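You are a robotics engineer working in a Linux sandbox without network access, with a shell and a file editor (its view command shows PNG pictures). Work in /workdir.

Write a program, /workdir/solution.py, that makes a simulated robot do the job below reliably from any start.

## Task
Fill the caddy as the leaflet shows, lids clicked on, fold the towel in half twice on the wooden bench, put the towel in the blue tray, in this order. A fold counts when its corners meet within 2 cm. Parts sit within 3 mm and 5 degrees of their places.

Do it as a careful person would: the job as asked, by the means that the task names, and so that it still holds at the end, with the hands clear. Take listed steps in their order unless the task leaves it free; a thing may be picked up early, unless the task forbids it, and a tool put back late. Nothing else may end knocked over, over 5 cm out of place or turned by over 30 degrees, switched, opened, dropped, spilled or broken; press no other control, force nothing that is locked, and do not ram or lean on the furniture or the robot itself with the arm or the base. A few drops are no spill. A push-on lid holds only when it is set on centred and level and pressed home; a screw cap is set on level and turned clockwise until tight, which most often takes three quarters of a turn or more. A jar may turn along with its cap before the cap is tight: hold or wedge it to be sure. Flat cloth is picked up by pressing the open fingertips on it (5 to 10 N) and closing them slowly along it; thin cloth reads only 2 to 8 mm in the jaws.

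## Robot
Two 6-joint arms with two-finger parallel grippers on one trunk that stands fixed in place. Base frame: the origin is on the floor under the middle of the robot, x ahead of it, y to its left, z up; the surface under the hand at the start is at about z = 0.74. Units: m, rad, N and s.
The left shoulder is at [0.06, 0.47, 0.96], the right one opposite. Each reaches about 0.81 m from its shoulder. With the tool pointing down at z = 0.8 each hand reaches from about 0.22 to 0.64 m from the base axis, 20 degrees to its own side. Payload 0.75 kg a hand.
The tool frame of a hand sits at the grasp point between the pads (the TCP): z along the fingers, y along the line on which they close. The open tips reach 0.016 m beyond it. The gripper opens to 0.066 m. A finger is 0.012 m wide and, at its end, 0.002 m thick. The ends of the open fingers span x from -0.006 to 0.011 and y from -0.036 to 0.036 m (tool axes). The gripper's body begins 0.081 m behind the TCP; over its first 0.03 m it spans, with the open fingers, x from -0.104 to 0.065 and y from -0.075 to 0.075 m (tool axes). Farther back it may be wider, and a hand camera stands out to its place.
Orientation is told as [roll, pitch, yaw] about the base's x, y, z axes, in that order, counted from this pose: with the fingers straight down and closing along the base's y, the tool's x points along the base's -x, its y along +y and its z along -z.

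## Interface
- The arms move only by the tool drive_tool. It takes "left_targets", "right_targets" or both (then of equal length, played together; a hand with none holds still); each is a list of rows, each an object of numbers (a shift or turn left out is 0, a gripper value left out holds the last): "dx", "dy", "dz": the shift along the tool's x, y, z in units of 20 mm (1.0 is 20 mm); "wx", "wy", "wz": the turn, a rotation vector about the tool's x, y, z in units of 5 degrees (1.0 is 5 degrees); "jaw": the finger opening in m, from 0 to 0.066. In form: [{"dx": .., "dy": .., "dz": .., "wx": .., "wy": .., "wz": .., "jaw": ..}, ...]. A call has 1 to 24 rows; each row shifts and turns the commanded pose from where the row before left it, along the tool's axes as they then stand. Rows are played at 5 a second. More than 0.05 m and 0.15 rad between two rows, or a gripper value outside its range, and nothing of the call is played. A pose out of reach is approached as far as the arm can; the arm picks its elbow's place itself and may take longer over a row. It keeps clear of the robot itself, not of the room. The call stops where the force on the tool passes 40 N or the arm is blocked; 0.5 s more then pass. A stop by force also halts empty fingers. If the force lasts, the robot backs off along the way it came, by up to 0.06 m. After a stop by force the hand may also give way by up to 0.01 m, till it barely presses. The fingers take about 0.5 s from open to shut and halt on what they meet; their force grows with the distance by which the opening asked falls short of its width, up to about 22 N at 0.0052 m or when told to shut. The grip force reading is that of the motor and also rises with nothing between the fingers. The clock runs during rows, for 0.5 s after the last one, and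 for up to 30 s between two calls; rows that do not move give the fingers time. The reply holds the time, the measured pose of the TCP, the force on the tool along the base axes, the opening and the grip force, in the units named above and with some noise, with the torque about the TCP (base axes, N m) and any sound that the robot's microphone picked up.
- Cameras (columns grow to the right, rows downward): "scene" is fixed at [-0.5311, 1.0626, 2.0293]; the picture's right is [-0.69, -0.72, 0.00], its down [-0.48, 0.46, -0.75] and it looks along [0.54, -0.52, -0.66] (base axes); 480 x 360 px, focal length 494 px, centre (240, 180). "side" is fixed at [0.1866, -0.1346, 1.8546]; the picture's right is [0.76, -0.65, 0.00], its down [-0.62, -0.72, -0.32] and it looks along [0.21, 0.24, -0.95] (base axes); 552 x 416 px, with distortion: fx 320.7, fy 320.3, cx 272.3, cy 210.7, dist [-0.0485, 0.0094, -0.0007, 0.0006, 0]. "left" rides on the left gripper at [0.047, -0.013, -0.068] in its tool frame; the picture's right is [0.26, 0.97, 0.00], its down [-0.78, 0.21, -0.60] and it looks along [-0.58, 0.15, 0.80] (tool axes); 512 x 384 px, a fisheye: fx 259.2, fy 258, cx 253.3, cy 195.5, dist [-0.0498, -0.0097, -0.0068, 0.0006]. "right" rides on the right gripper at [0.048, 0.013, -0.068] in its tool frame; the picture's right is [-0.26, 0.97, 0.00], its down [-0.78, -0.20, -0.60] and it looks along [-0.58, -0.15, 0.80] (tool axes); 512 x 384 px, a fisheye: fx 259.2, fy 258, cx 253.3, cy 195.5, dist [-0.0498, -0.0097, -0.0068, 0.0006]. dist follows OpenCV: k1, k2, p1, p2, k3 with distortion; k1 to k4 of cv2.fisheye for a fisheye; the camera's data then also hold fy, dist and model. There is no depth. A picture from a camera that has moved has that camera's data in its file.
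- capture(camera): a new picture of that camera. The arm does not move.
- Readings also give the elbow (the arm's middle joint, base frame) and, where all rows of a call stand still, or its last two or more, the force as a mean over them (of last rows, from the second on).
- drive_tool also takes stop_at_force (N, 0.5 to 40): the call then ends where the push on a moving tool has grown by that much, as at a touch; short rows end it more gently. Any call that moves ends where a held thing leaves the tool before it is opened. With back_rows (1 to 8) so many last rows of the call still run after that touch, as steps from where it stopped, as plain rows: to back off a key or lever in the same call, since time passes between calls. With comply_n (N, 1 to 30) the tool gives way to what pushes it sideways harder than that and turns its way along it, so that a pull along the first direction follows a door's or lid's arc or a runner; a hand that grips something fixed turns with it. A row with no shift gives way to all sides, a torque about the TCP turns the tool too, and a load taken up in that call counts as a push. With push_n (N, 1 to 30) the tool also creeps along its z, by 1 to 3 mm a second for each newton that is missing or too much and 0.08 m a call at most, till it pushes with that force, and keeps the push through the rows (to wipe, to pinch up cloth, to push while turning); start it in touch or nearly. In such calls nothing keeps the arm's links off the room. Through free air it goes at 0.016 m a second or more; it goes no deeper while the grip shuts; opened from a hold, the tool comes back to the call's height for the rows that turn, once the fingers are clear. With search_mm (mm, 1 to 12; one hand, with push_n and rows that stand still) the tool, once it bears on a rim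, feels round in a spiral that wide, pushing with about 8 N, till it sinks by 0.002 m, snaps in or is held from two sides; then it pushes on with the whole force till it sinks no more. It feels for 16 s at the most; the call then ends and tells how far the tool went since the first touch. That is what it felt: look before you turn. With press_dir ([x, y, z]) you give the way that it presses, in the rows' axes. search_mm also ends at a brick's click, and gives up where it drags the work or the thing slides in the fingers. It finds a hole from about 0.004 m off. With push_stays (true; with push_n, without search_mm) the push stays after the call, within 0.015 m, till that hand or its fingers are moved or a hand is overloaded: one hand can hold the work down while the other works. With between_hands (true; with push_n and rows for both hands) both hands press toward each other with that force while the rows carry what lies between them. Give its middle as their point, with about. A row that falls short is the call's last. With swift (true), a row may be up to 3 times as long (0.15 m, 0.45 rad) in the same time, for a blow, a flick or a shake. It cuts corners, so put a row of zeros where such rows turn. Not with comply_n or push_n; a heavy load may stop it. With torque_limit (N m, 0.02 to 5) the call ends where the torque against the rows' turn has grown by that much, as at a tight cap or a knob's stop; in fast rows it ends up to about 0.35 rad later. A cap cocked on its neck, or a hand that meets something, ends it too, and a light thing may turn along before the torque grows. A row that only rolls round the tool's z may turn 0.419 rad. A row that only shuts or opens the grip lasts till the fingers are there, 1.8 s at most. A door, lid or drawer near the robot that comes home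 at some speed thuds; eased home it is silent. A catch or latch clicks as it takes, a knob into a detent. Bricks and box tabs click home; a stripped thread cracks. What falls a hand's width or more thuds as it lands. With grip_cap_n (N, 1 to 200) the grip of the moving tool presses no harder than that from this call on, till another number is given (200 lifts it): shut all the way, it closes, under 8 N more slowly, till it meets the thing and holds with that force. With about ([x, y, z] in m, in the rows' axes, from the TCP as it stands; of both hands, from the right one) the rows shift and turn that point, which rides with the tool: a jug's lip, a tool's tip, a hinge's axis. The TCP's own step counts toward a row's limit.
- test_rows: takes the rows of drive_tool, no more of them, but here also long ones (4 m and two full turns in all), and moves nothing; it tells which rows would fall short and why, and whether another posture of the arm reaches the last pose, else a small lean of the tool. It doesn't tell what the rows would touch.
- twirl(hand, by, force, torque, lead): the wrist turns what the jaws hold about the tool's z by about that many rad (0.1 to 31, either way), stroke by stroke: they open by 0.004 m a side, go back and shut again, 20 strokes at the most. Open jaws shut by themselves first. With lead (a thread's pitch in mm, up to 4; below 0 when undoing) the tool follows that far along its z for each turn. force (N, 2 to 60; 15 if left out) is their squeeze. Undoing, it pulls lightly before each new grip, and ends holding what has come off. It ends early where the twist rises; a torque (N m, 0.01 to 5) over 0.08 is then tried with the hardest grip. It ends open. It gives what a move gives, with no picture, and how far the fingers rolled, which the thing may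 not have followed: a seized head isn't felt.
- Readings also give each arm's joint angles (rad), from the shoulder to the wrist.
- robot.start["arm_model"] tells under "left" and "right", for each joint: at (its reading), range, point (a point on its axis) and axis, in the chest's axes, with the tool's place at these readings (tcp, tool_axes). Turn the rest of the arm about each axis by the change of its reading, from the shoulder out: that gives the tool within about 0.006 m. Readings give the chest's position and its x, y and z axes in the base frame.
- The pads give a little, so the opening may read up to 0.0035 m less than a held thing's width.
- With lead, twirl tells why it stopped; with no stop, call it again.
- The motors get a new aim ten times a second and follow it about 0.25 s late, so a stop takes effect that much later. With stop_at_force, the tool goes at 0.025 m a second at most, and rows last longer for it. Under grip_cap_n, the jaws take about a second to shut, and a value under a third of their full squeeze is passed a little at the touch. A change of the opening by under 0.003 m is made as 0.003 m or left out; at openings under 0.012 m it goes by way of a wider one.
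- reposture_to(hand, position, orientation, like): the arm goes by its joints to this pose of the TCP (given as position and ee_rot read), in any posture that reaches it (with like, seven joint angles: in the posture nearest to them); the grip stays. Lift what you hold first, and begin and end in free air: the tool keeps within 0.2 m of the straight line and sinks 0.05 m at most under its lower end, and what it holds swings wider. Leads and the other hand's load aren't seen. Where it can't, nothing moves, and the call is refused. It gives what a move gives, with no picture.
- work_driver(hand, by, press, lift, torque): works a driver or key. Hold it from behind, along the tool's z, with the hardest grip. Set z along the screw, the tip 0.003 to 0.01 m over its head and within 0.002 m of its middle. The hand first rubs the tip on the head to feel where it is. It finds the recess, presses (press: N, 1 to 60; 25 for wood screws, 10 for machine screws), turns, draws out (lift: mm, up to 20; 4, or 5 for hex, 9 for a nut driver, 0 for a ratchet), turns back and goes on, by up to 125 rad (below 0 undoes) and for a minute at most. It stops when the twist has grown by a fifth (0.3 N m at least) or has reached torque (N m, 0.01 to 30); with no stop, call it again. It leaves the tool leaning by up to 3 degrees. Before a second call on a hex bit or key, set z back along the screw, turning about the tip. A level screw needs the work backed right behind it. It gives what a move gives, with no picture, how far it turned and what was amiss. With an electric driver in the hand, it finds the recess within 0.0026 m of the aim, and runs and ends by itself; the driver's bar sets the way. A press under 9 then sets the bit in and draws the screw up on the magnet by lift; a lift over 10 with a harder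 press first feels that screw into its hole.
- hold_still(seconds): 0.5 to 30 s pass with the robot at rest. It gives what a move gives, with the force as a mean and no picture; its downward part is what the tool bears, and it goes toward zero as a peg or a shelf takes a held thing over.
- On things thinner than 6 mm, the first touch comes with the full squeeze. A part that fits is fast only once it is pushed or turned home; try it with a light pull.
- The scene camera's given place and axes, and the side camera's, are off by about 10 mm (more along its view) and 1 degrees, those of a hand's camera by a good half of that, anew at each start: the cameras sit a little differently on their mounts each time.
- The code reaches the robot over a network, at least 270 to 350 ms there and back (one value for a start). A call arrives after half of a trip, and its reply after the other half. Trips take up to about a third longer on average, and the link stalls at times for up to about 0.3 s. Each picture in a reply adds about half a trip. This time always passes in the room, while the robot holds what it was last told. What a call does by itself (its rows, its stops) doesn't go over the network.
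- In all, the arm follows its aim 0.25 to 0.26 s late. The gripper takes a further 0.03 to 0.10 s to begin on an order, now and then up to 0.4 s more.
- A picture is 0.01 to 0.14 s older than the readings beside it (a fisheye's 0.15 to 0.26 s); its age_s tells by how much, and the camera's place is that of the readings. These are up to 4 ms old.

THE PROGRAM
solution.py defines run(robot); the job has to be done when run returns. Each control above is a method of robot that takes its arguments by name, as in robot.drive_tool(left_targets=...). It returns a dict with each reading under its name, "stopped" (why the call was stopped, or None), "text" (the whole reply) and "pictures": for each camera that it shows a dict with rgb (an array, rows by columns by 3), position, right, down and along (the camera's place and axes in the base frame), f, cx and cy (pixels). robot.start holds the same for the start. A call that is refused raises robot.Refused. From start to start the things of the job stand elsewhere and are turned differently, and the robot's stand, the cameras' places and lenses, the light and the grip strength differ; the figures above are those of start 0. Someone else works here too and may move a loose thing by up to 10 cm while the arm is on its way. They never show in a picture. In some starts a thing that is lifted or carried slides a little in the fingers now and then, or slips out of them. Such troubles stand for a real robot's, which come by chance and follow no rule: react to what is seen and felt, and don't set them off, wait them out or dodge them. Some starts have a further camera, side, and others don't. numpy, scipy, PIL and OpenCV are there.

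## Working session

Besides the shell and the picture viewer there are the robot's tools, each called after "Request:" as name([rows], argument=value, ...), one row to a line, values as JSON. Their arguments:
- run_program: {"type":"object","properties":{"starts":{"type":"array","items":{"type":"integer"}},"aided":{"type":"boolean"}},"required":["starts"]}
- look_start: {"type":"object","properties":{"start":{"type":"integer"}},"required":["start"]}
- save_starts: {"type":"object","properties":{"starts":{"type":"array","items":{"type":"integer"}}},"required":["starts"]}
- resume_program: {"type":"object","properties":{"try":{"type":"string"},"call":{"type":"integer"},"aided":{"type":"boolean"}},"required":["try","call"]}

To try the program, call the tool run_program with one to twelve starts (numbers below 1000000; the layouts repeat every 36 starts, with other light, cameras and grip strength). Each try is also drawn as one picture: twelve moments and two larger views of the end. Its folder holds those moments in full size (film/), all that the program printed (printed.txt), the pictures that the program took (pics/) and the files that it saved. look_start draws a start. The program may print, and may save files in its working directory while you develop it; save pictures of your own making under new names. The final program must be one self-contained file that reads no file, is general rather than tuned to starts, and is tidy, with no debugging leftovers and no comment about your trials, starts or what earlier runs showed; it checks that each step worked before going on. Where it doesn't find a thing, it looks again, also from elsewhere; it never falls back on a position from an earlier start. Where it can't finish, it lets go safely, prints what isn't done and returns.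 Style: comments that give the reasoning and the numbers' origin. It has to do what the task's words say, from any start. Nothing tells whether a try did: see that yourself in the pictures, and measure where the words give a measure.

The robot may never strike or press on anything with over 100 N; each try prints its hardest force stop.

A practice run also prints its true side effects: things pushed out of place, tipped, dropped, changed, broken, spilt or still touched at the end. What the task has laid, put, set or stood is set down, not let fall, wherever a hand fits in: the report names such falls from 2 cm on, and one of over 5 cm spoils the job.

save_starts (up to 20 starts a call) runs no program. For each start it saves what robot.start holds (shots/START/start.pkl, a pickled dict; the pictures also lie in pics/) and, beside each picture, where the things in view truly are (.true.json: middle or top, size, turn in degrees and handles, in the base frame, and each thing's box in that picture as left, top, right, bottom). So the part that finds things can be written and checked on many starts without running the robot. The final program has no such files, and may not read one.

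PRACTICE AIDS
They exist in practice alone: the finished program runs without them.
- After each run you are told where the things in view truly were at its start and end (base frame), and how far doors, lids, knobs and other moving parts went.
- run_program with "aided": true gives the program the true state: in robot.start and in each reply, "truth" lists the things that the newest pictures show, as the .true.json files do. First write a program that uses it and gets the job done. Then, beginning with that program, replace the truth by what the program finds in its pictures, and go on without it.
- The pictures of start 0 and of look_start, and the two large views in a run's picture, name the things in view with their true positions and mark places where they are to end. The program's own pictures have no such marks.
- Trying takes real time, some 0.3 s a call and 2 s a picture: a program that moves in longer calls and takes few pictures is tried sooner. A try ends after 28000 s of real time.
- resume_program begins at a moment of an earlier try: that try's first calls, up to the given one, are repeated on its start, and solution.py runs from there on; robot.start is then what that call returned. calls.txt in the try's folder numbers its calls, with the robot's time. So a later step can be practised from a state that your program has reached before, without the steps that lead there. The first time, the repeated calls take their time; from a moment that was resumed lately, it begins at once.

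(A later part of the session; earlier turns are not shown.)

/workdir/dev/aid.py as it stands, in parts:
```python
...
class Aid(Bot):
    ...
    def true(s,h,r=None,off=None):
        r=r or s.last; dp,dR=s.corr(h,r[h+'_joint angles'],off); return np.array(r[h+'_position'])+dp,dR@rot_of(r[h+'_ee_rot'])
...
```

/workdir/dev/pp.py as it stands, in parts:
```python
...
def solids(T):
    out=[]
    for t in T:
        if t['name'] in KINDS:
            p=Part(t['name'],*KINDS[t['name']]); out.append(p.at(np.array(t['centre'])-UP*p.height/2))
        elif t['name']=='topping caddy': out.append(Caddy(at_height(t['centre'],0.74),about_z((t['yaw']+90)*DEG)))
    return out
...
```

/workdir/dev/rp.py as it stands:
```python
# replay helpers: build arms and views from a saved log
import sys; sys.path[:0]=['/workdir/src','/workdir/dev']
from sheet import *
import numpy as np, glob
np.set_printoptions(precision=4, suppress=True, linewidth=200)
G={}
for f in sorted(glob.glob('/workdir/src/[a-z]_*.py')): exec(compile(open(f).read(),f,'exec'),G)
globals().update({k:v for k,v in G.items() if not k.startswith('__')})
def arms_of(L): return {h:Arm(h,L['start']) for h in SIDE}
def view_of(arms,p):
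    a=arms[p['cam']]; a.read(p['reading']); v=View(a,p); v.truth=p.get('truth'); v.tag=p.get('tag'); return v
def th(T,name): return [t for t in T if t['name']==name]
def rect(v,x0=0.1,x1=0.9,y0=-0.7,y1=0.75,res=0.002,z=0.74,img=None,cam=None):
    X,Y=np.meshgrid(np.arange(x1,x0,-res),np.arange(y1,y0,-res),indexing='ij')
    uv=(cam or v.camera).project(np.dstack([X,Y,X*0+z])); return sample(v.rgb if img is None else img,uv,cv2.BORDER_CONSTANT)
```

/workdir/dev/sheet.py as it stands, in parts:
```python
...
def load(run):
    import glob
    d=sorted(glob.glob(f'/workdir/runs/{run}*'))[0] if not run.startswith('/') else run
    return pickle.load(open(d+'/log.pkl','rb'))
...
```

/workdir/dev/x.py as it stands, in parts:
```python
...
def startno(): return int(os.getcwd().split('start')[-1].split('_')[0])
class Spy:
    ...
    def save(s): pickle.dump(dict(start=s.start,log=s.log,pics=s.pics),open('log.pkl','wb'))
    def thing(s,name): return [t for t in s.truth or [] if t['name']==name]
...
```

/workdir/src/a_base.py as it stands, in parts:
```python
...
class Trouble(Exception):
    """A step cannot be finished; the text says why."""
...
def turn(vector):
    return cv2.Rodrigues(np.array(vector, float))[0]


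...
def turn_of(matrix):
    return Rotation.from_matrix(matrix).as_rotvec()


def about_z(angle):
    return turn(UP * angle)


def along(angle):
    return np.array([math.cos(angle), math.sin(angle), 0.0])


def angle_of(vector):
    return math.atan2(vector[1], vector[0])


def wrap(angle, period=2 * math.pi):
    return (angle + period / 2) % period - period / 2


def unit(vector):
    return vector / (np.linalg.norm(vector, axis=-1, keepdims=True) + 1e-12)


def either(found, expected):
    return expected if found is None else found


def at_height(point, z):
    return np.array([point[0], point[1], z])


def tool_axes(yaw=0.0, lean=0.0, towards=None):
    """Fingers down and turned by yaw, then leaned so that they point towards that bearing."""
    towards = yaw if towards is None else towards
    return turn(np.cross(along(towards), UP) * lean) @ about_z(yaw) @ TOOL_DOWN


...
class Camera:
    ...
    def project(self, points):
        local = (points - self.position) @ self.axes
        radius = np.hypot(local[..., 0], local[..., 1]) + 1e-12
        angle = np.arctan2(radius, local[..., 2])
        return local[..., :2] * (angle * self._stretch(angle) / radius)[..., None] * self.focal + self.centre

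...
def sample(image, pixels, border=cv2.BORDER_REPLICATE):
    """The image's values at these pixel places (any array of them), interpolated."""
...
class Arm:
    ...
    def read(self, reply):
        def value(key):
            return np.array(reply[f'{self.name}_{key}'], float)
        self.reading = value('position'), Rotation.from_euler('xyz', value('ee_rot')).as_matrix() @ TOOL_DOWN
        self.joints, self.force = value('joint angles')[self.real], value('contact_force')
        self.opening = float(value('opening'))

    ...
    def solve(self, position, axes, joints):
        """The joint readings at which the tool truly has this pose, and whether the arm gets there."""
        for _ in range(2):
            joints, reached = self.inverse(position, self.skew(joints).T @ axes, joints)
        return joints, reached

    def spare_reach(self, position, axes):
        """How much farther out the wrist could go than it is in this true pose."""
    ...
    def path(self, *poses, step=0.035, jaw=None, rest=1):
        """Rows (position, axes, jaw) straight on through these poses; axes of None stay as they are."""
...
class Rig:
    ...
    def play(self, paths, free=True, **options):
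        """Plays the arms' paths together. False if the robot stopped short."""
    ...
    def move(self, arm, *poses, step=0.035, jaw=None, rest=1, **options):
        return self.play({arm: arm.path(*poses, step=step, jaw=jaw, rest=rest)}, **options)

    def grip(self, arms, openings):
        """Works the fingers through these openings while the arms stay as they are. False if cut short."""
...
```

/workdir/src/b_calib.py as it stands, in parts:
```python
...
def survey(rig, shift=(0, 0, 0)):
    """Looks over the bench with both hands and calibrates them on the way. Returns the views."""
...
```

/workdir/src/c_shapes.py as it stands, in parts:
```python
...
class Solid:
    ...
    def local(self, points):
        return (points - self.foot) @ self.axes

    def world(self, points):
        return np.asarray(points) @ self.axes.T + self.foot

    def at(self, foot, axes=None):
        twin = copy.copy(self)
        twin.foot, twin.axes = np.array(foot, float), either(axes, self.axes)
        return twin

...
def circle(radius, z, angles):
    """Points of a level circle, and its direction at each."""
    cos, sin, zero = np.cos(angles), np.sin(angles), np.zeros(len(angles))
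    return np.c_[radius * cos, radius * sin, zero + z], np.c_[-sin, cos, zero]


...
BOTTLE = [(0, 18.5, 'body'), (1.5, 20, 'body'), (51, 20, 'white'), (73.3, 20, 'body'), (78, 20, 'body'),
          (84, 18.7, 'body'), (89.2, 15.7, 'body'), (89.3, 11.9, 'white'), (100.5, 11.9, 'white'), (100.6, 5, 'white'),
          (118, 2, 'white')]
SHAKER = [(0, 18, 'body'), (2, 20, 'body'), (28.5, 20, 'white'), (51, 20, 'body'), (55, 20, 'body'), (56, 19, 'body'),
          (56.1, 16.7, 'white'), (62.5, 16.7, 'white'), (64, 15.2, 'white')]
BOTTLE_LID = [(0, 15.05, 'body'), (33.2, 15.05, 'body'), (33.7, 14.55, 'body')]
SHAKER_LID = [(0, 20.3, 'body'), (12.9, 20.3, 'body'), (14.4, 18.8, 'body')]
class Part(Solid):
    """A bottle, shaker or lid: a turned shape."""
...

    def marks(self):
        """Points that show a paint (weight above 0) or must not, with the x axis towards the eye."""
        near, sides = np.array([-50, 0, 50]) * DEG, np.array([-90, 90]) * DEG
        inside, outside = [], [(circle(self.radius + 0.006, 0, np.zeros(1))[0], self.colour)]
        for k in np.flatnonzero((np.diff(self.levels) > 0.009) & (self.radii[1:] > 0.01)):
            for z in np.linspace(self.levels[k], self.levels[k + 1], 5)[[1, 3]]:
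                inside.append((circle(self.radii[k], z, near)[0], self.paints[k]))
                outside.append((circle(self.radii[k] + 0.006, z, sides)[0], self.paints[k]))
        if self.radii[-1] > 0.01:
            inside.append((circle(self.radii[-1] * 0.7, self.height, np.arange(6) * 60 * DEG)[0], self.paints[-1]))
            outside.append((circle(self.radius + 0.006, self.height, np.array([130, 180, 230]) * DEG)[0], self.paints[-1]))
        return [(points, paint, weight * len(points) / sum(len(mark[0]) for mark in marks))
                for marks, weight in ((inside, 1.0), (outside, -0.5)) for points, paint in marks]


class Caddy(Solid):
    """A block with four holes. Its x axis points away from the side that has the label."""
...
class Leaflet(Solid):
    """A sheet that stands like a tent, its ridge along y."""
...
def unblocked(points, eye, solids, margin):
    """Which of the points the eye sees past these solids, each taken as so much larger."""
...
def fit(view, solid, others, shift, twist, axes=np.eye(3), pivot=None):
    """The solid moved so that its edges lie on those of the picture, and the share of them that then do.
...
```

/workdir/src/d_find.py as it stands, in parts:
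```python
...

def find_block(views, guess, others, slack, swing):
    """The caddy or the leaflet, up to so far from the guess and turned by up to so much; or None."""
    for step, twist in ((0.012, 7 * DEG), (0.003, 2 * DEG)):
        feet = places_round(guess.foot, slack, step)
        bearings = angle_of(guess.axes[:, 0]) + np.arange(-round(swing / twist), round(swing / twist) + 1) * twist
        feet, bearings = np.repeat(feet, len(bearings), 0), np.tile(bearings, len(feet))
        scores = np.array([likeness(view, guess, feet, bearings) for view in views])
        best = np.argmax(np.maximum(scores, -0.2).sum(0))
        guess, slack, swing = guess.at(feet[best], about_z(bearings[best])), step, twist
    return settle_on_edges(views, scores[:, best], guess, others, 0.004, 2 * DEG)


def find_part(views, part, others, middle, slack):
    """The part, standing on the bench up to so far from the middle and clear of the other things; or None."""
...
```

```bash
cd /workdir; cat > src/h_caddy.py <<'E'


# ---------------------------------------------------------------- what goes where

class Item:
    """A step of the leaflet: the part, the hole that it goes to, and how it is held and set."""

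    def __init__(self, name, outline, colour, hole, grip, rise=0.0, entry=Caddy.TOP - Caddy.FLOOR):
        self.part = Part(name, outline, colour)
        self.place = Caddy.HOLES[hole] + UP * rise    # its foot when home, in the caddy's axes
        self.grip = grip        # the pads hold it this far over its foot
        self.entry = entry      # it starts to enter the hole, or to go over the neck, this far from home
        self.is_lid = rise > 0
        self.home = False


def leaflet_steps():
    """As the leaflet shows them, with the label in front: bottles at the back, shakers, then red and blue lids."""
    return ([Item('syrup bottle', BOTTLE, 'orange', 0, 0.062), Item('oil bottle', BOTTLE, 'yellow', 1, 0.062),
             Item('sugar shaker', SHAKER, 'white', 2, 0.040), Item('cocoa shaker', SHAKER, 'brown', 3, 0.040)]
            + [Item('bottle lid', BOTTLE_LID, 'red', hole, 0.020, 0.0893, 0.0112) for hole in (0, 1)]
            + [Item('shaker lid', SHAKER_LID, 'blue', hole, 0.0115, 0.0561, 0.008) for hole in (2, 3)])


# The left hand's lookouts over the parts: place, yaw and lean. All are above the leaflet's ridge.
PART_LOOKOUTS = [((0.54, 0.46, 1.04), 0, 20), ((0.46, 0.50, 1.03), 0, 0), ((0.28, 0.46, 1.03), 0, 0)]
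MORE_LOOKOUTS = [((0.40, 0.32, 1.03), 40, 0), ((0.56, 0.34, 1.04), 30, 15), ((0.55, 0.58, 1.04), -30, 15),
                 ((0.38, 0.60, 1.03), -30, 0)]
PARTS_AREA = np.array([0.54, 0.42, BENCH_Z]), (0.36, 0.30)     # the bench's left half: middle and half sizes


def look_out(rig, lookouts):
    views = []
    for place, yaw, lean in lookouts:
        rig.move(rig.left, (np.array(place), tool_axes(yaw * DEG, lean * DEG)), rest=2)
        rig.robot.tag='parts'  #D
        views.append(rig.look(rig.left))
    return views


class Kit:
    """Where the caddy, the leaflet and the parts stand."""

    def __init__(self):
        self.items = leaflet_steps()
        self.caddy = self.leaflet = None
        self.loose = {}     # item -> its part where it stands on the bench

    def contents(self, caddy=None):
        caddy = either(caddy, self.caddy)
        return [item.part.at(caddy.world(item.place), caddy.axes) for item in self.items if item.home]

    def things(self, but=None):
        return ([self.caddy, *self.contents(), *filter(None, [self.leaflet])]
                + [part for item, part in self.loose.items() if item is not but])

    def find_all(self, views, wanted):
        """Looks for the caddy and the wanted items in these views. True if all of them are there."""
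        middle, slack = PARTS_AREA
        guess = Caddy(middle - [0.1, 0, 0], np.eye(3) if self.caddy is None else self.caddy.axes)
        caddy = find_block(views, guess, [], (0.26, 0.24), 42 * DEG, self.contents if self.caddy else None)
        if caddy is None:
            return False
        self.caddy, self.loose = caddy, {}
        # White is the least telling paint, so the sugar comes after all that has a white label.
        for item in sorted(wanted, key=lambda item: (item.is_lid, item.part.colour == 'white')):
            part = find_part(views, item.part, self.things(), middle, slack)
            if part:
                self.loose[item] = part
        return len(self.loose) == len(wanted)

    def look_over(self, rig, views=(), wanted=None):
        wanted = either(wanted, [item for item in self.items if not item.home])
        views = [*views, *look_out(rig, PART_LOOKOUTS)]
        if not self.find_all(views, wanted):
            views += look_out(rig, MORE_LOOKOUTS)
            self.find_all(views, wanted)
        if self.caddy is None:
            raise Trouble('the caddy is nowhere to be seen')
        return views


def label_share(view, caddy, others):
    """How much of the caddy's front is white where the label belongs; None if the view doesn't show that."""
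    points = caddy.world([[-caddy.HALF, y, z] for y in np.linspace(-0.04, 0.04, 15) for z in (0.012, 0.017, 0.022)])
    eye = view.camera.position
    pixels = view.camera.project(points)
    shown = (sample(view.clear, pixels, cv2.BORDER_CONSTANT) > 0.99) & unblocked(points, eye, others, 0.003)
    if caddy.local(eye)[0] > -caddy.HALF or np.linalg.norm(pixels[21] - pixels[23]) < 2.0 or shown.mean() < 0.4:
        return None
    # The sides lie in shadow, so it is told by its want of colour and not by its brightness.
    red, blue, _ = sample(view.tint, pixels[shown]).T
    label_share.debug = np.median(red), np.median(blue), np.linalg.norm(pixels[21] - pixels[23])  #D
    return np.mean(red < 0.06)


def find_front(rig, kit, views):
    """Turns the caddy's axes so that the label is in front. Looks at each side that hasn't been seen."""
    def share(view, quarter):
        caddy = kit.caddy.at(kit.caddy.foot, about_z(quarter * 90 * DEG) @ kit.caddy.axes)
        others = list(kit.loose.values())
        found, agrees = fit(view, caddy, others, (0.004, 0.004, 0.002), (0.01, 0.01, 0.02))
        value = label_share(view, found, others) if agrees > 0.55 else None
        if value is not None: print('label',quarter,round(value,2),np.round(label_share.debug,2))  #D
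        return value

    for quarter in (0, 2, 1, 3):
        bearing = angle_of(kit.caddy.axes[:, 0]) + quarter * 90 * DEG
        side = kit.caddy.foot - along(bearing) * Caddy.HALF
        for aslant in (0, 45, -45, 60, -60):
            yaw = bearing + aslant * DEG
            pose = grip_pose(at_height(side - along(yaw) * (0.05 + abs(aslant) / 900), 0.93), yaw, 10 * DEG)
            if reaches(rig.left, *pose) and room(pose, OPEN, kit.things()) > 0.02:
                travel(rig, kit, pose)
                rig.robot.tag='label'  #D
                value = share(rig.look(rig.left), quarter)
                if value is not None:
                    break
        else:
            continue
        if value > 0.4:
            kit.caddy = kit.caddy.at(kit.caddy.foot, about_z(bearing))
            return
    raise Trouble("the caddy's label is nowhere to be seen")


# ---------------------------------------------------------------- room for the hand

GRIP_POINT = np.array([0.003, 0, 0.008])    # the middle of the pads, in tool axes
# Boxes round the gripper's body (tool axes, mm): its rail, the bracket across it, the camera, the motor and wrist.
BODY = np.array([[[-35, -75, -111], [35, 75, -81]], [[-104, -30, -140], [65, 30, -81]],
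                 [[35, -28, -95], [65, 3, -60]], [[-45, -45, -240], [45, 45, -111]]]) / 1000


def grip_pose(point, yaw, lean):
    axes = tool_axes(yaw, lean)
    return point - axes @ GRIP_POINT, axes


def hand_gap(points, opening):
    """How far these points (tool axes) are from the hand."""
    body = np.maximum(np.maximum(BODY[:, 0] - points[:, None], points[:, None] - BODY[:, 1]), 0)
    x, y, z = points[:, 0], np.abs(points[:, 1]) - opening / 2, points[:, 2]
    levels, *bounds = FINGER[::-1].T / 1000
    x0, x1, y0, y1 = (np.interp(z, levels, bound) for bound in bounds)
    finger = np.maximum([np.maximum(x0 - x, x - x1), np.maximum(y0 - y, y - y1), z - TIP], 0)
    return np.minimum(np.linalg.norm(body, axis=2).min(1), np.linalg.norm(finger, axis=0))


def room(pose, opening, things, rise=0.0):
    """The least gap between the hand and the things, in this pose and on the way up from it."""
    points = np.vstack([thing.world(thing.hull()) for thing in things]) - pose[0]
    points = points[np.hypot(points[:, 0], points[:, 1]) < 0.22]
    points = np.vstack([points - UP * z for z in np.arange(0, rise + 1e-6, 0.012)])
    return hand_gap(points @ pose[1], opening).min(initial=1.0)


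def reaches(arm, position, axes):
    """Whether the arm gets to this pose with its elbow up, its wrist well bent and no joint near its end."""
    if arm.spare_reach(position, axes) < SPARE_REACH:
        return False
    wrist = position - axes[:, 2] * arm.hand_length - arm.shoulder
    bearing = angle_of(wrist)
    joints, reached = arm.solve(position, axes, np.array([-bearing, 0.4, 1.4, 0, 1.2, wrap(yaw_of(axes) - bearing)]))
    return (reached and math.hypot(*wrist[:2]) > 0.13 and joints[4] > 0.2 and abs(joints[3]) < 1.1
            and (arm.limits[2:, 0] + 0.12 < joints[2:]).all() and (joints[2:] < arm.limits[2:, 1] - 0.12).all())


def yaw_of(axes):
    return angle_of(axes[:, 1]) - 90 * DEG


def travel(rig, kit, pose, below=TIP, jaw=None, **options):
    """Takes the left hand up, across and down to the pose. What it holds hangs so far below the TCP."""
    arm = rig.left
    (start, first), (end, last) = arm.goal, pose
    # The wrist cannot roll past the way that points back at the shoulder, so it turns the other way round.
    bearings = [angle_of(position - arm.shoulder) for position in (start, end)]
    yaws = [bearing + wrap(yaw_of(axes) - bearing) for bearing, axes in zip(bearings, (first, last))]
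    tilts = [turn_of(about_z(-yaw) @ axes @ TOOL_DOWN) for yaw, axes in zip(yaws, (first, last))]
    way = []
    for t in np.linspace(0, 1, 9):
        axes = about_z(yaws[0] + (yaws[1] - yaws[0]) * t) @ turn(tilts[0] + (tilts[1] - tilts[0]) * t) @ TOOL_DOWN
        way.append((start + (end - start) * t, axes))
    things = kit.things()
    points = np.vstack([thing.world(thing.hull()) for thing in things])
    under = np.any([np.linalg.norm((points - position)[:, :2], axis=1) < 0.06 for position, _ in way], 0)
    level = min(max(start[2], end[2], points[under, 2].max(initial=BENCH_Z) + below + 0.015), 1.06)
    while level < 1.05 and min(room((at_height(position, level), axes), OPEN, things) for position, axes in way) < 0.015:
        level += 0.015
    poses = []
    for position, axes in way:
        position = at_height(position, level)
        while arm.spare_reach(position, axes) < SPARE_REACH / 2:    # higher up the arm reaches less far
            position = position - unit((position - arm.shoulder) * [1, 1, 0]) * 0.005
        poses.append((position, axes))
    rig.move(arm, *poses, pose, step=0.03, jaw=jaw, rest=2, **options)


# ---------------------------------------------------------------- filling the caddy

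def in_hand(solid, position, axes):
    return solid.at((solid.foot - position) @ axes, axes.T @ solid.axes)


def carried(held, position, axes):
    return held.at(position + axes @ held.foot, axes @ held.axes)


def pick_opening(item):
    return 2 * item.part.radius + 0.018


def release_opening(item):
    return 2 * item.part.radius + 0.007


def best_yaw(arm, point, lean, usual, opening, things, rise):
    """The yaw at which the hand has the most room at this point, or the nearest to the usual one with room enough."""
    best = -1.0, None
    for aside in sorted(range(-170, 181, 10), key=abs):
        pose = grip_pose(point, usual + aside * DEG, lean)
        merit = min(room(pose, opening, things, rise), 0.010) - abs(aside) * 2e-5
        if merit > best[0] and reaches(arm, *pose) and reaches(arm, pose[0] + UP * rise, pose[1]):
            best = merit, usual + aside * DEG
        if best[0] >= 0.010 - abs(aside) * 2e-5:
            break
    return best


def set_yaw(arm, kit, item, lean):
    """The camera is best on the caddy's front side, where the shakers are low."""
    point = kit.caddy.world(item.place) + UP * item.grip
    others = [thing for thing in kit.things(item) if np.linalg.norm((thing.foot - point)[:2]) > 0.01]
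    return best_yaw(arm, point, lean, angle_of(kit.caddy.axes[:, 0]), release_opening(item), others, 0.06)


def plan_grip(arm, kit, item):
    """Yaw and lean for picking the item up. It must be set down with the same lean, so both places count."""
    part, best = kit.loose[item], (0.0, None)
    for lean in np.array([15, 20, 25, 10, 30, 35, 40, 45, 50, 5, 0]) * DEG:
        merit, yaw = best_yaw(arm, part.foot + UP * item.grip, lean, angle_of(part.foot - arm.shoulder),
                              pick_opening(item), kit.things(item), part.height - item.grip + 0.025)
        if merit > best[0]:
            merit = min(merit, set_yaw(arm, kit, item, lean)[0] + 0.003) - abs(lean - 15 * DEG) * 0.003
            best = max(best, (merit, (yaw, lean)), key=lambda pair: pair[0])
        if best[0] > 0.008:
            break
    print('plan',item.part.name,part.foot,round(best[0]*1000,1),best[1] and np.degrees(best[1]).round())  #D
    if best[1] is None:
        raise Trouble(f'the hand has no room to take the {part.name}')
    return best[1]


def home_in(rig, pose, point, tolerance):
    """Moves to the pose until this point of the tool (tool axes) is that near its place: friction stops it short."""
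    arm = rig.left
    for _ in range(5):
        rig.move(arm, pose, step=0.012)
        miss = arm.position + arm.axes @ point - pose[0] - pose[1] @ point
        print('    miss',(miss*1000).round(1))  #D
        if np.linalg.norm(miss * [1, 1, 0.5]) < tolerance:
            break


def pick_up(rig, kit, item):
    """Takes the item. Returns it in the tool's axes and the lean, or None if it isn't where it was seen."""
    arm, part = rig.left, kit.loose[item]
    yaw, lean = plan_grip(arm, kit, item)
    others = kit.things(item)
    above = grip_pose(part.foot + UP * (part.height + 0.025), yaw, lean)
    travel(rig, kit, above, jaw=pick_opening(item))
    rig.robot.tag='above'  #D
    view = rig.look(arm)
    part = find_part([view], part, others, part.foot, 0.016)
    if part is None:
        return None
    part, _ = fit(view, part, others, (0.002, 0.002, 0.003), (0.012, 0.012, 1e-4))
    tell(rig,'above',part,_)  #D
    for look in range(3):
        home_in(rig, grip_pose(part.foot + UP * item.grip, yaw, lean), GRIP_POINT, 0.001)
        rig.robot.tag='at'  #D
        view = rig.look(arm)
        part, agrees = fit(view, part, others, (0.002, 0.002, 0.0015), (0.012, 0.012, 1e-4))
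        tell(rig,'at',part,agrees)  #D
        if agrees < 0.5:
            rig.move(arm, above, step=0.02)
            return None
        held = in_hand(part, arm.position, arm.axes)
        miss = held.world(UP * item.grip) - GRIP_POINT
        print('   grip miss',(miss*1000).round(1))  #D
        if np.linalg.norm(miss * [1, 0.4, 0.7]) < 0.0013:
            break
    rig.grip([arm], [2 * part.radius + 0.004, 0, 0, 0])
    print('   jaw',arm.opening)  #D
    if not holds(arm, item):
        rig.grip([arm], [pick_opening(item)] * 3)
        rig.move(arm, above, step=0.02)
        return None
    del kit.loose[item]
    return held.at(held.foot - [0, miss[1], 0]), lean


def holds(arm, item):
    return -0.004 < arm.opening - 2 * item.part.radius < 0.002     # the pads give a little


def holding_over(held, foot, yaw, lean):
    """The pose near this yaw and lean in which the held part stands upright on that foot."""
    axes = tool_axes(yaw, lean)
    axes = turn(np.cross(axes @ held.axes[:, 2], UP)) @ axes
    return foot - axes @ held.foot, axes


def sight(rig, kit, item, held):
    """One picture shows the held part and its place, so the camera's own error drops out. Returns both, or None."""
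    arm = rig.left
    view = rig.look(arm)
    part = carried(held, arm.position, arm.axes)
    part, agrees = fit(view, part, [], (0.002, 0.0005, 0.003), (0.012, 0.04, 1e-4), arm.axes,
                       arm.position + arm.axes @ GRIP_POINT)
    tell(rig,'held',part,agrees)  #D
    if agrees < 0.5:
        return None
    others = [part, *kit.loose.values()]
    caddy, agrees = fit(view, kit.caddy, others + kit.contents(), (0.004, 0.004, 0.002), (0.012, 0.012, 0.025))
    tell(rig,'caddy',caddy,agrees)  #D
    if agrees < 0.55:
        return None
    kit.caddy = caddy.at(caddy.foot, about_z(angle_of(caddy.axes[:, 0])))
    place = caddy.world(item.place)
    if item.is_lid:     # what it goes on has a millimetre of play in its hole
        contents = sorted(kit.contents(caddy), key=lambda thing: np.linalg.norm((thing.foot - place)[:2]))
        vessel, agrees = fit(view, contents[0], [caddy, *contents[1:], *others], (0.001, 0.001, 0.001),
                             (0.008, 0.008, 1e-4), pivot=place)
        tell(rig,'vessel',vessel,agrees)  #D
        print('    vessel vs hole',((vessel.world(UP * (item.place[2] - Caddy.FLOOR))-place)*1000).round(1))  #D
        if agrees > 0.5:
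            place = vessel.world(UP * (item.place[2] - Caddy.FLOOR))
    print('   off',((part.foot-place)*1000).round(1),'place',place,'held',((held.foot-in_hand(part, arm.position, arm.axes).foot)*1000).round(1))  #D
    return in_hand(part, arm.position, arm.axes), place


def set_in(rig, kit, item, held, lean):
    arm = rig.left
    yaw = set_yaw(arm, kit, item, lean)[1]
    place = kit.caddy.world(item.place)
    top = max(item.entry, 0.029 * (item.part.colour == 'red'))
    print('set yaw',np.degrees(yaw))  #D
    travel(rig, kit, holding_over(held, place + UP * (top + 0.028), yaw, lean), -(arm.axes @ held.foot)[2])
    rig.robot.tag='over'  #D
    for look in range(4):
        seen = sight(rig, kit, item, held)
        if seen is None:
            raise Trouble('lost sight')
        held, place = seen
        off = (carried(held, arm.position, arm.axes).foot - place)[:2]
        if look and np.linalg.norm(off) < 0.0007:
            break
        home_in(rig, holding_over(held, place + UP * (item.entry + 0.006), yaw, lean), held.foot, 0.0005)

    def lower(height, push=0.0):
        pose = holding_over(held, place + UP * height, yaw, lean)
        rig.play({arm: arm.path(pose, step=0.004, rest=0) + [(*pose, 0.0, push)] * 2}, free=False)
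        foot = carried(held, arm.position, arm.axes).foot - place
        print('   lower',height,push,(foot*1000).round(1),arm.force,arm.opening)  #D
        return foot[2]

    lower(item.entry - 0.005)
    if item.is_lid:
        for push in (4, 10, 16, 24, 32):
            lower(0.0, push)
            if 'snap' in rig.text: break
    else:
        lower(0.0, 2.0)
    rig.robot.tag='in'; rig.look(arm); tell(rig,'in',carried(held, arm.position, arm.axes),0)  #D
    lower(0.0)
    rig.grip([arm], [release_opening(item)] * 3)
    item.home = True
    rig.move(arm, (arm.goal[0] + UP * (item.part.height - item.grip + 0.025), None), step=0.015)
    rig.robot.tag='after'; rig.look(arm); tell(rig,'after',item.part.at(place),0)  #D


def fill_caddy(rig):
    kit = Kit()
    views = survey(rig)
    kit.leaflet = find_block(views, Leaflet(rig.bench + [0.2, 0.02, 0]), [], (0.15, 0.2), 21 * DEG)
    views = kit.look_over(rig, views[::2])
    for t in kit.things(): tell(rig,'found',t,0,rig.robot.start.get('truth'))  #D
    find_front(rig, kit, views)
    for item in kit.items:
        for _ in range(4):
            taken = pick_up(rig, kit, item) if item in kit.loose else None
            if taken:
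                break
            rig.move(rig.left, (at_height(rig.left.goal[0], 0.95), None))
            kit.look_over(rig)
        else:
            raise Trouble(f'the {item.part.name} cannot be picked up')
        set_in(rig, kit, item, *taken)
    return kit
E
python - <<'E'
s=open('/workdir/src/c_shapes.py').read()
s=s.replace('''    def marks(self):
        """Points that show a paint''','''    def hull(self):
        """Points all over its outside."""
        levels = np.unique(np.r_[self.levels, np.arange(0, self.height, 0.015)])
        return np.vstack([circle(np.interp(z, self.levels, self.radii), z, np.arange(16) * 22.5 * DEG)[0] for z in levels])

    def marks(self):
        """Points that show a paint''')
s=s.replace('''    def marks(self):
        def square''','''    def hull(self):
        return np.mgrid[-self.HALF:self.HALF:12j, -self.HALF:self.HALF:12j, self.TOP:1].reshape(3, -1).T

    def marks(self):
        def square''')
s=s.replace('''    def marks(self):
        ends, across''','''    def hull(self):
        front = np.array([self.front(y, share) for y in np.linspace(-1, 1, 15) * self.HALF for share in np.linspace(0, 1, 24)])
        return np.vstack([front, front * [-1, 1, 1]])

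    def marks(self):
        ends, across''')
open('/workdir/src/c_shapes.py','w').write(s)
s=open('/workdir/src/d_find.py').read()
s=s.replace('''def find_block(views, guess, others, slack, swing):
    """The caddy or the leaflet, up to so far from the guess and turned by up to so much; or None."""''','''def find_block(views, guess, others, slack, swing, contents=None):
    """The caddy or the leaflet, up to so far from the guess and turned by up to so much; or None.

    contents tells what stands in a caddy at a given place.
    """''').replace("guess, others, 0.004, 2 * DEG)","guess, others + (contents(guess) if contents else []), 0.004, 2 * DEG)")
open('/workdir/src/d_find.py','w').write(s)
E
cat >> dev/x.py <<'E'
def tell(rig,tag,s,q,T=None):
    T=[t for t in (T or rig.robot.truth or []) if s.name in t['name'] and 'centre' in t]; txt=''
    if T:
        h=getattr(s,'height',0.03 if s.name=='caddy' else 0.265); c=s.world(UP*h/2); t=min(T,key=lambda t:np.linalg.norm(t['centre']-c))
        txt=f"err {((c-t['centre'])*1000).round(1)} true {t['centre']} tilt {t.get('tilt')}"+''.join(f' {k}={v}' for k,v in t.items() if k not in('name','centre','size','yaw','tilt','foot_top_z','box'))
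    print(f'[{len(rig.robot.log)}] {tag} {s.name} q={q:.2f} tilt={np.degrees(s.axes[:2,2]).round(1)}',txt)
E
cat > solution.py <<'E'
exec(open('/workdir/dev/x.py').read())
def run(robot):
    sp=Spy(robot); rig=Rig(sp); L,R=rig.arms
    try:
        fill_caddy(rig)
        if startno()==0:
            rig.move(L,(at_height(L.goal[0],1.0),None))
            for yaw in (0,90):
                rig.play({L:L.path((np.array([0.42,0.10,0.86]),tool_axes(yaw*DEG)),jaw=0.04,rest=2),R:R.path((np.array([0.42,-0.12,0.90]),tool_axes(90*DEG,45*DEG)),jaw=OPEN,rest=2)} if yaw else {L:L.path((np.array([0.42,0.10,1.0]),TOOL_DOWN),(np.array([0.42,0.10,0.86]),TOOL_DOWN),jaw=0.04,rest=2),R:R.path((np.array([0.42,-0.2,1.0]),tool_axes(90*DEG,20*DEG)),(np.array([0.42,-0.12,0.90]),tool_axes(90*DEG,45*DEG)),jaw=OPEN,rest=2)})
                sp.tag='hand'; rig.look(R)
    finally: sp.save()
E
python -c "exec(open('/workdir/solution.py').read())"
cat > dev/q10.py <<'E'
from pp import *
import time
L=load('022_start27'); arms=arms_of(L); a=arms['left']
for n in range(36):
    T=pickle.load(open(f'/workdir/shots/{n}/start.pkl','rb')) if 0 else None
import json
for n in range(36):
    T={}
    for f in glob.glob(f'/workdir/shots/{n}/pics/*.true.json'):
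        J=json.load(open(f)); J=J if isinstance(J,list) else J.get('things',J)
        for t in J: T[(t['name'],tuple(t.get('centre',t.get('top'))))]=t
    T=list(T.values()); S=solids(T); kit=Kit(); kit.caddy=[s for s in S if s.name=='caddy'][0]
    lf=th(T,'topping set leaflet'); kit.leaflet=Leaflet(at_height(lf[0]['centre'],.74),about_z((lf[0]['yaw']+90)*DEG)) if lf else None
    for it in kit.items:
        c=[s for s in S if s.name==it.part.name and all(s is not k for k in kit.loose.values())]
        if c: kit.loose[it]=c[0]
    out=[]; t0=time.time(); G['print']=lambda *a:out.append(a)
    for it in kit.items:
        if it in kit.loose:
            try: y,l=plan_grip(a,kit,it); m,sy=set_yaw(a,kit,it,l); o=out.pop(); out.append(f"{o[3]:.0f}:{o[4][0]:.0f}/{o[4][1]:.0f}>{m*1000:.0f}:{wrap(sy-angle_of(kit.caddy.axes[:,0]))/DEG:.0f}")
            except Trouble as e: o=out.pop(); out.append(f'FAIL{o[2][:2]}')
            del kit.loose[it]
        else: out.append('?')
        it.home=True
    print(n,'L' if lf else '-',*out,f'{time.time()-t0:.0f}s',flush=True)
E
cd dev; python q10.py
```

```text
0 - 10:-15/15>10:0 10:18/15>9:30 10:13/15>10:0 10:8/15>9:30 10:-18/15>10:0 10:-4/15>10:0 8:-10/45>9:60 10:-7/15>10:0 3s
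1 - 9:-7/40>9:60 10:-7/15>9:30 10:4/15>10:0 10:-9/15>9:30 10:-18/15>10:0 10:10/15>10:0 9:-28/15>10:0 9:-7/5>10:0 5s
2 - 10:3/15>10:0 9:-39/15>9:30 10:-4/20>9:0 10:-9/15>9:30 9:-17/15>10:0 10:15/15>10:0 10:9/15>10:0 9:-47/15>10:0 1s
3 L 10:-18/15>10:0 10:-5/15>9:30 10:-12/15>10:0 10:8/15>9:30 10:-2/15>10:0 10:-10/15>10:0 8:-140/15>10:0 10:-12/15>10:0 5s
4 - 10:-0/15>10:0 10:15/15>9:30 10:15/15>9:30 9:2/35>9:40 8:-90/15>10:0 10:5/15>10:0 10:-18/15>10:0 10:-13/15>10:0 2s
5 - FAIL[0.797 0.372] 10:-3/15>9:30 10:-12/15>10:0 10:6/15>9:30 10:15/15>10:0 10:6/15>10:0 10:-20/15>10:0 10:-9/15>10:0 4s
6 - 10:15/15>10:0 8:-6/45>9:50 10:-9/15>10:0 10:-1/15>9:30 7:-139/20>10:0 9:1/5>10:0 10:-14/15>10:0 10:0/15>10:0 11s
7 - 9:-20/30>9:30 10:-0/15>9:30 10:-2/15>10:0 10:10/15>9:30 10:-20/15>10:0 10:-12/15>10:0 10:-19/15>10:0 10:9/15>10:0 2s
8 - 10:-25/15>10:0 10:-1/15>9:30 10:-3/15>10:0 10:-19/20>8:20 10:-11/15>10:0 10:-5/15>10:0 10:-22/15>10:0 10:-21/15>10:0 2s
9 L 10:-12/15>10:0 9:-12/40>9:50 10:2/15>10:0 10:-14/15>9:30 10:-3/15>10:0 9:-24/15>10:0 10:4/15>10:0 10:-5/15>10:0 4s
10 - 10:8/15>10:0 10:1/15>9:30 9:-9/40>7:60 9:-24/15>9:30 8:55/5>10:0 10:14/15>10:0 10:-10/15>10:0 10:-13/15>10:0 7s
11 - 10:15/15>10:0 10:14/15>9:30 9:-7/40>7:-70 10:-13/15>9:30 9:33/15>10:0 10:0/15>10:0 10:-8/15>10:0 10:4/15>10:0 4s
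12 L 10:15/15>10:0 10:-8/15>9:30 10:0/15>10:0 10:-7/15>9:30 10:7/15>10:0 10:4/15>10:0 9:-56/15>10:0 10:2/15>10:0 1s
13 L 10:-5/15>10:0 10:-16/15>9:30 10:-15/15>10:0 10:-4/15>9:30 10:4/15>10:0 10:-23/15>10:0 10:8/15>10:0 9:-5/40>9:30 3s
14 - 10:8/15>10:0 9:-8/40>9:40 10:0/15>10:0 10:-20/15>9:30 10:7/15>10:0 10:-8/15>10:0 10:-12/15>10:0 9:7/0>10:0 6s
15 - 10:-7/15>10:0 10:-16/15>9:30 10:19/15>10:0 10:4/15>9:30 10:-21/15>10:0 8:26/5>10:0 10:-17/15>10:0 10:-0/15>10:0 4s
16 - 10:7/15>10:0 9:-9/30>10:20 10:4/20>9:0 10:-14/15>9:30 10:-13/15>10:0 9:-24/15>10:0 9:-17/30>10:20 10:-4/15>10:0 3s
17 - 10:-19/15>10:0 10:9/15>9:30 10:-5/15>10:0 9:23/15>9:30 9:-56/15>10:0 10:-4/20>10:0 10:-1/15>10:0 10:-12/20>10:0 2s
18 - 10:1/15>10:0 10:-10/15>9:30 FAIL[0.791 0.429] 10:3/15>9:30 10:-20/15>10:0 8:-13/45>9:30 9:-12/5>10:0 9:-24/15>10:0 8s
19 L 10:-12/15>10:0 9:2/40>9:50 10:-15/20>9:40 10:-10/15>9:30 10:-3/15>10:0 10:-3/15>10:0 9:-23/15>10:0 10:3/15>10:0 4s
20 - 10:1/25>10:10 10:-6/15>9:30 10:-7/15>10:0 10:14/15>9:30 9:-40/15>10:0 10:-9/15>10:0 10:-14/15>10:0 10:6/15>10:0 2s
21 - 10:-12/15>10:0 10:-1/15>9:30 10:-0/15>9:30 10:16/15>9:30 8:59/5>10:0 9:-23/15>10:0 8:-70/5>10:0 9:-11/35>9:40 11s
22 - 10:-17/15>10:0 10:-7/15>9:30 10:-16/20>9:0 10:10/15>9:30 10:-3/15>10:0 8:27/0>10:0 10:1/15>10:0 9:-36/15>10:0 4s
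23 - 10:-19/15>10:0 10:-5/15>9:30 10:6/15>10:0 10:1/15>9:30 10:-2/15>10:0 10:-2/15>10:0 10:18/15>10:0 10:-9/15>10:0 1s
24 - 10:16/15>10:0 10:-16/15>9:30 10:0/15>10:0 10:-5/15>9:30 10:-5/20>10:0 10:-5/15>10:0 10:12/15>10:0 10:-15/20>10:0 1s
25 - 9:-2/35>9:40 10:-8/15>9:30 10:0/15>10:0 10:16/15>9:30 10:12/15>10:0 9:-35/0>10:0 10:10/15>10:0 10:8/15>10:0 6s
26 L 10:9/15>10:0 10:-11/15>9:30 9:6/30>9:50 9:-13/30>8:40 10:22/15>10:0 10:-19/15>10:0 9:-17/15>10:0 10:-3/15>10:0 4s
27 L 10:-12/20>10:0 10:-1/15>9:30 8:-60/35>9:50 10:6/15>9:30 10:-2/15>10:0 9:-14/40>9:30 8:33/5>10:0 10:-16/15>10:0 9s
28 - 10:14/15>10:0 10:-9/15>9:30 10:-1/15>10:0 10:-13/15>9:30 10:-19/15>10:0 9:-15/0>10:0 FAIL[0.778 0.401] 10:1/15>10:0 6s
29 - 9:-15/40>9:60 10:1/15>9:30 10:-11/15>10:0 10:-3/15>9:30 10:-6/15>10:0 10:-14/15>10:0 10:10/15>10:0 10:-9/25>10:0 3s
30 - 10:-16/15>10:0 10:18/15>9:30 10:15/15>10:0 4:-9/35>2:80 10:-3/15>10:0 10:-15/15>10:0 10:-16/25>10:0 10:-2/20>10:0 5s
31 - 10:6/15>10:0 10:-1/15>9:30 10:-1/15>9:30 10:-17/15>9:30 10:-2/15>10:0 9:-35/15>10:0 10:-17/15>10:0 10:14/15>10:0 1s
32 L 10:14/15>10:0 10:-17/15>9:30 10:-1/15>9:30 10:-15/20>8:20 10:15/15>10:0 10:-10/15>10:0 10:-8/15>10:0 7:-134/25>10:0 6s
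33 L 9:-2/35>9:50 10:-14/15>9:30 10:20/15>10:0 10:-13/15>9:30 10:-6/15>10:0 10:13/15>10:0 8:-99/15>10:0 10:1/15>10:0 3s
34 - 10:5/15>10:10 10:-14/15>9:30 10:7/15>9:30 10:-19/15>9:30 10:3/15>10:10 10:-2/15>10:-20 10:-22/15>10:10 9:-12/35>10:20 2s
35 L 10:4/15>10:0 10:8/15>9:30 10:12/15>10:0 10:6/15>9:30 10:-4/15>10:0 9:-33/15>10:0 10:-20/20>10:0 10:-12/15>10:0 2s
```

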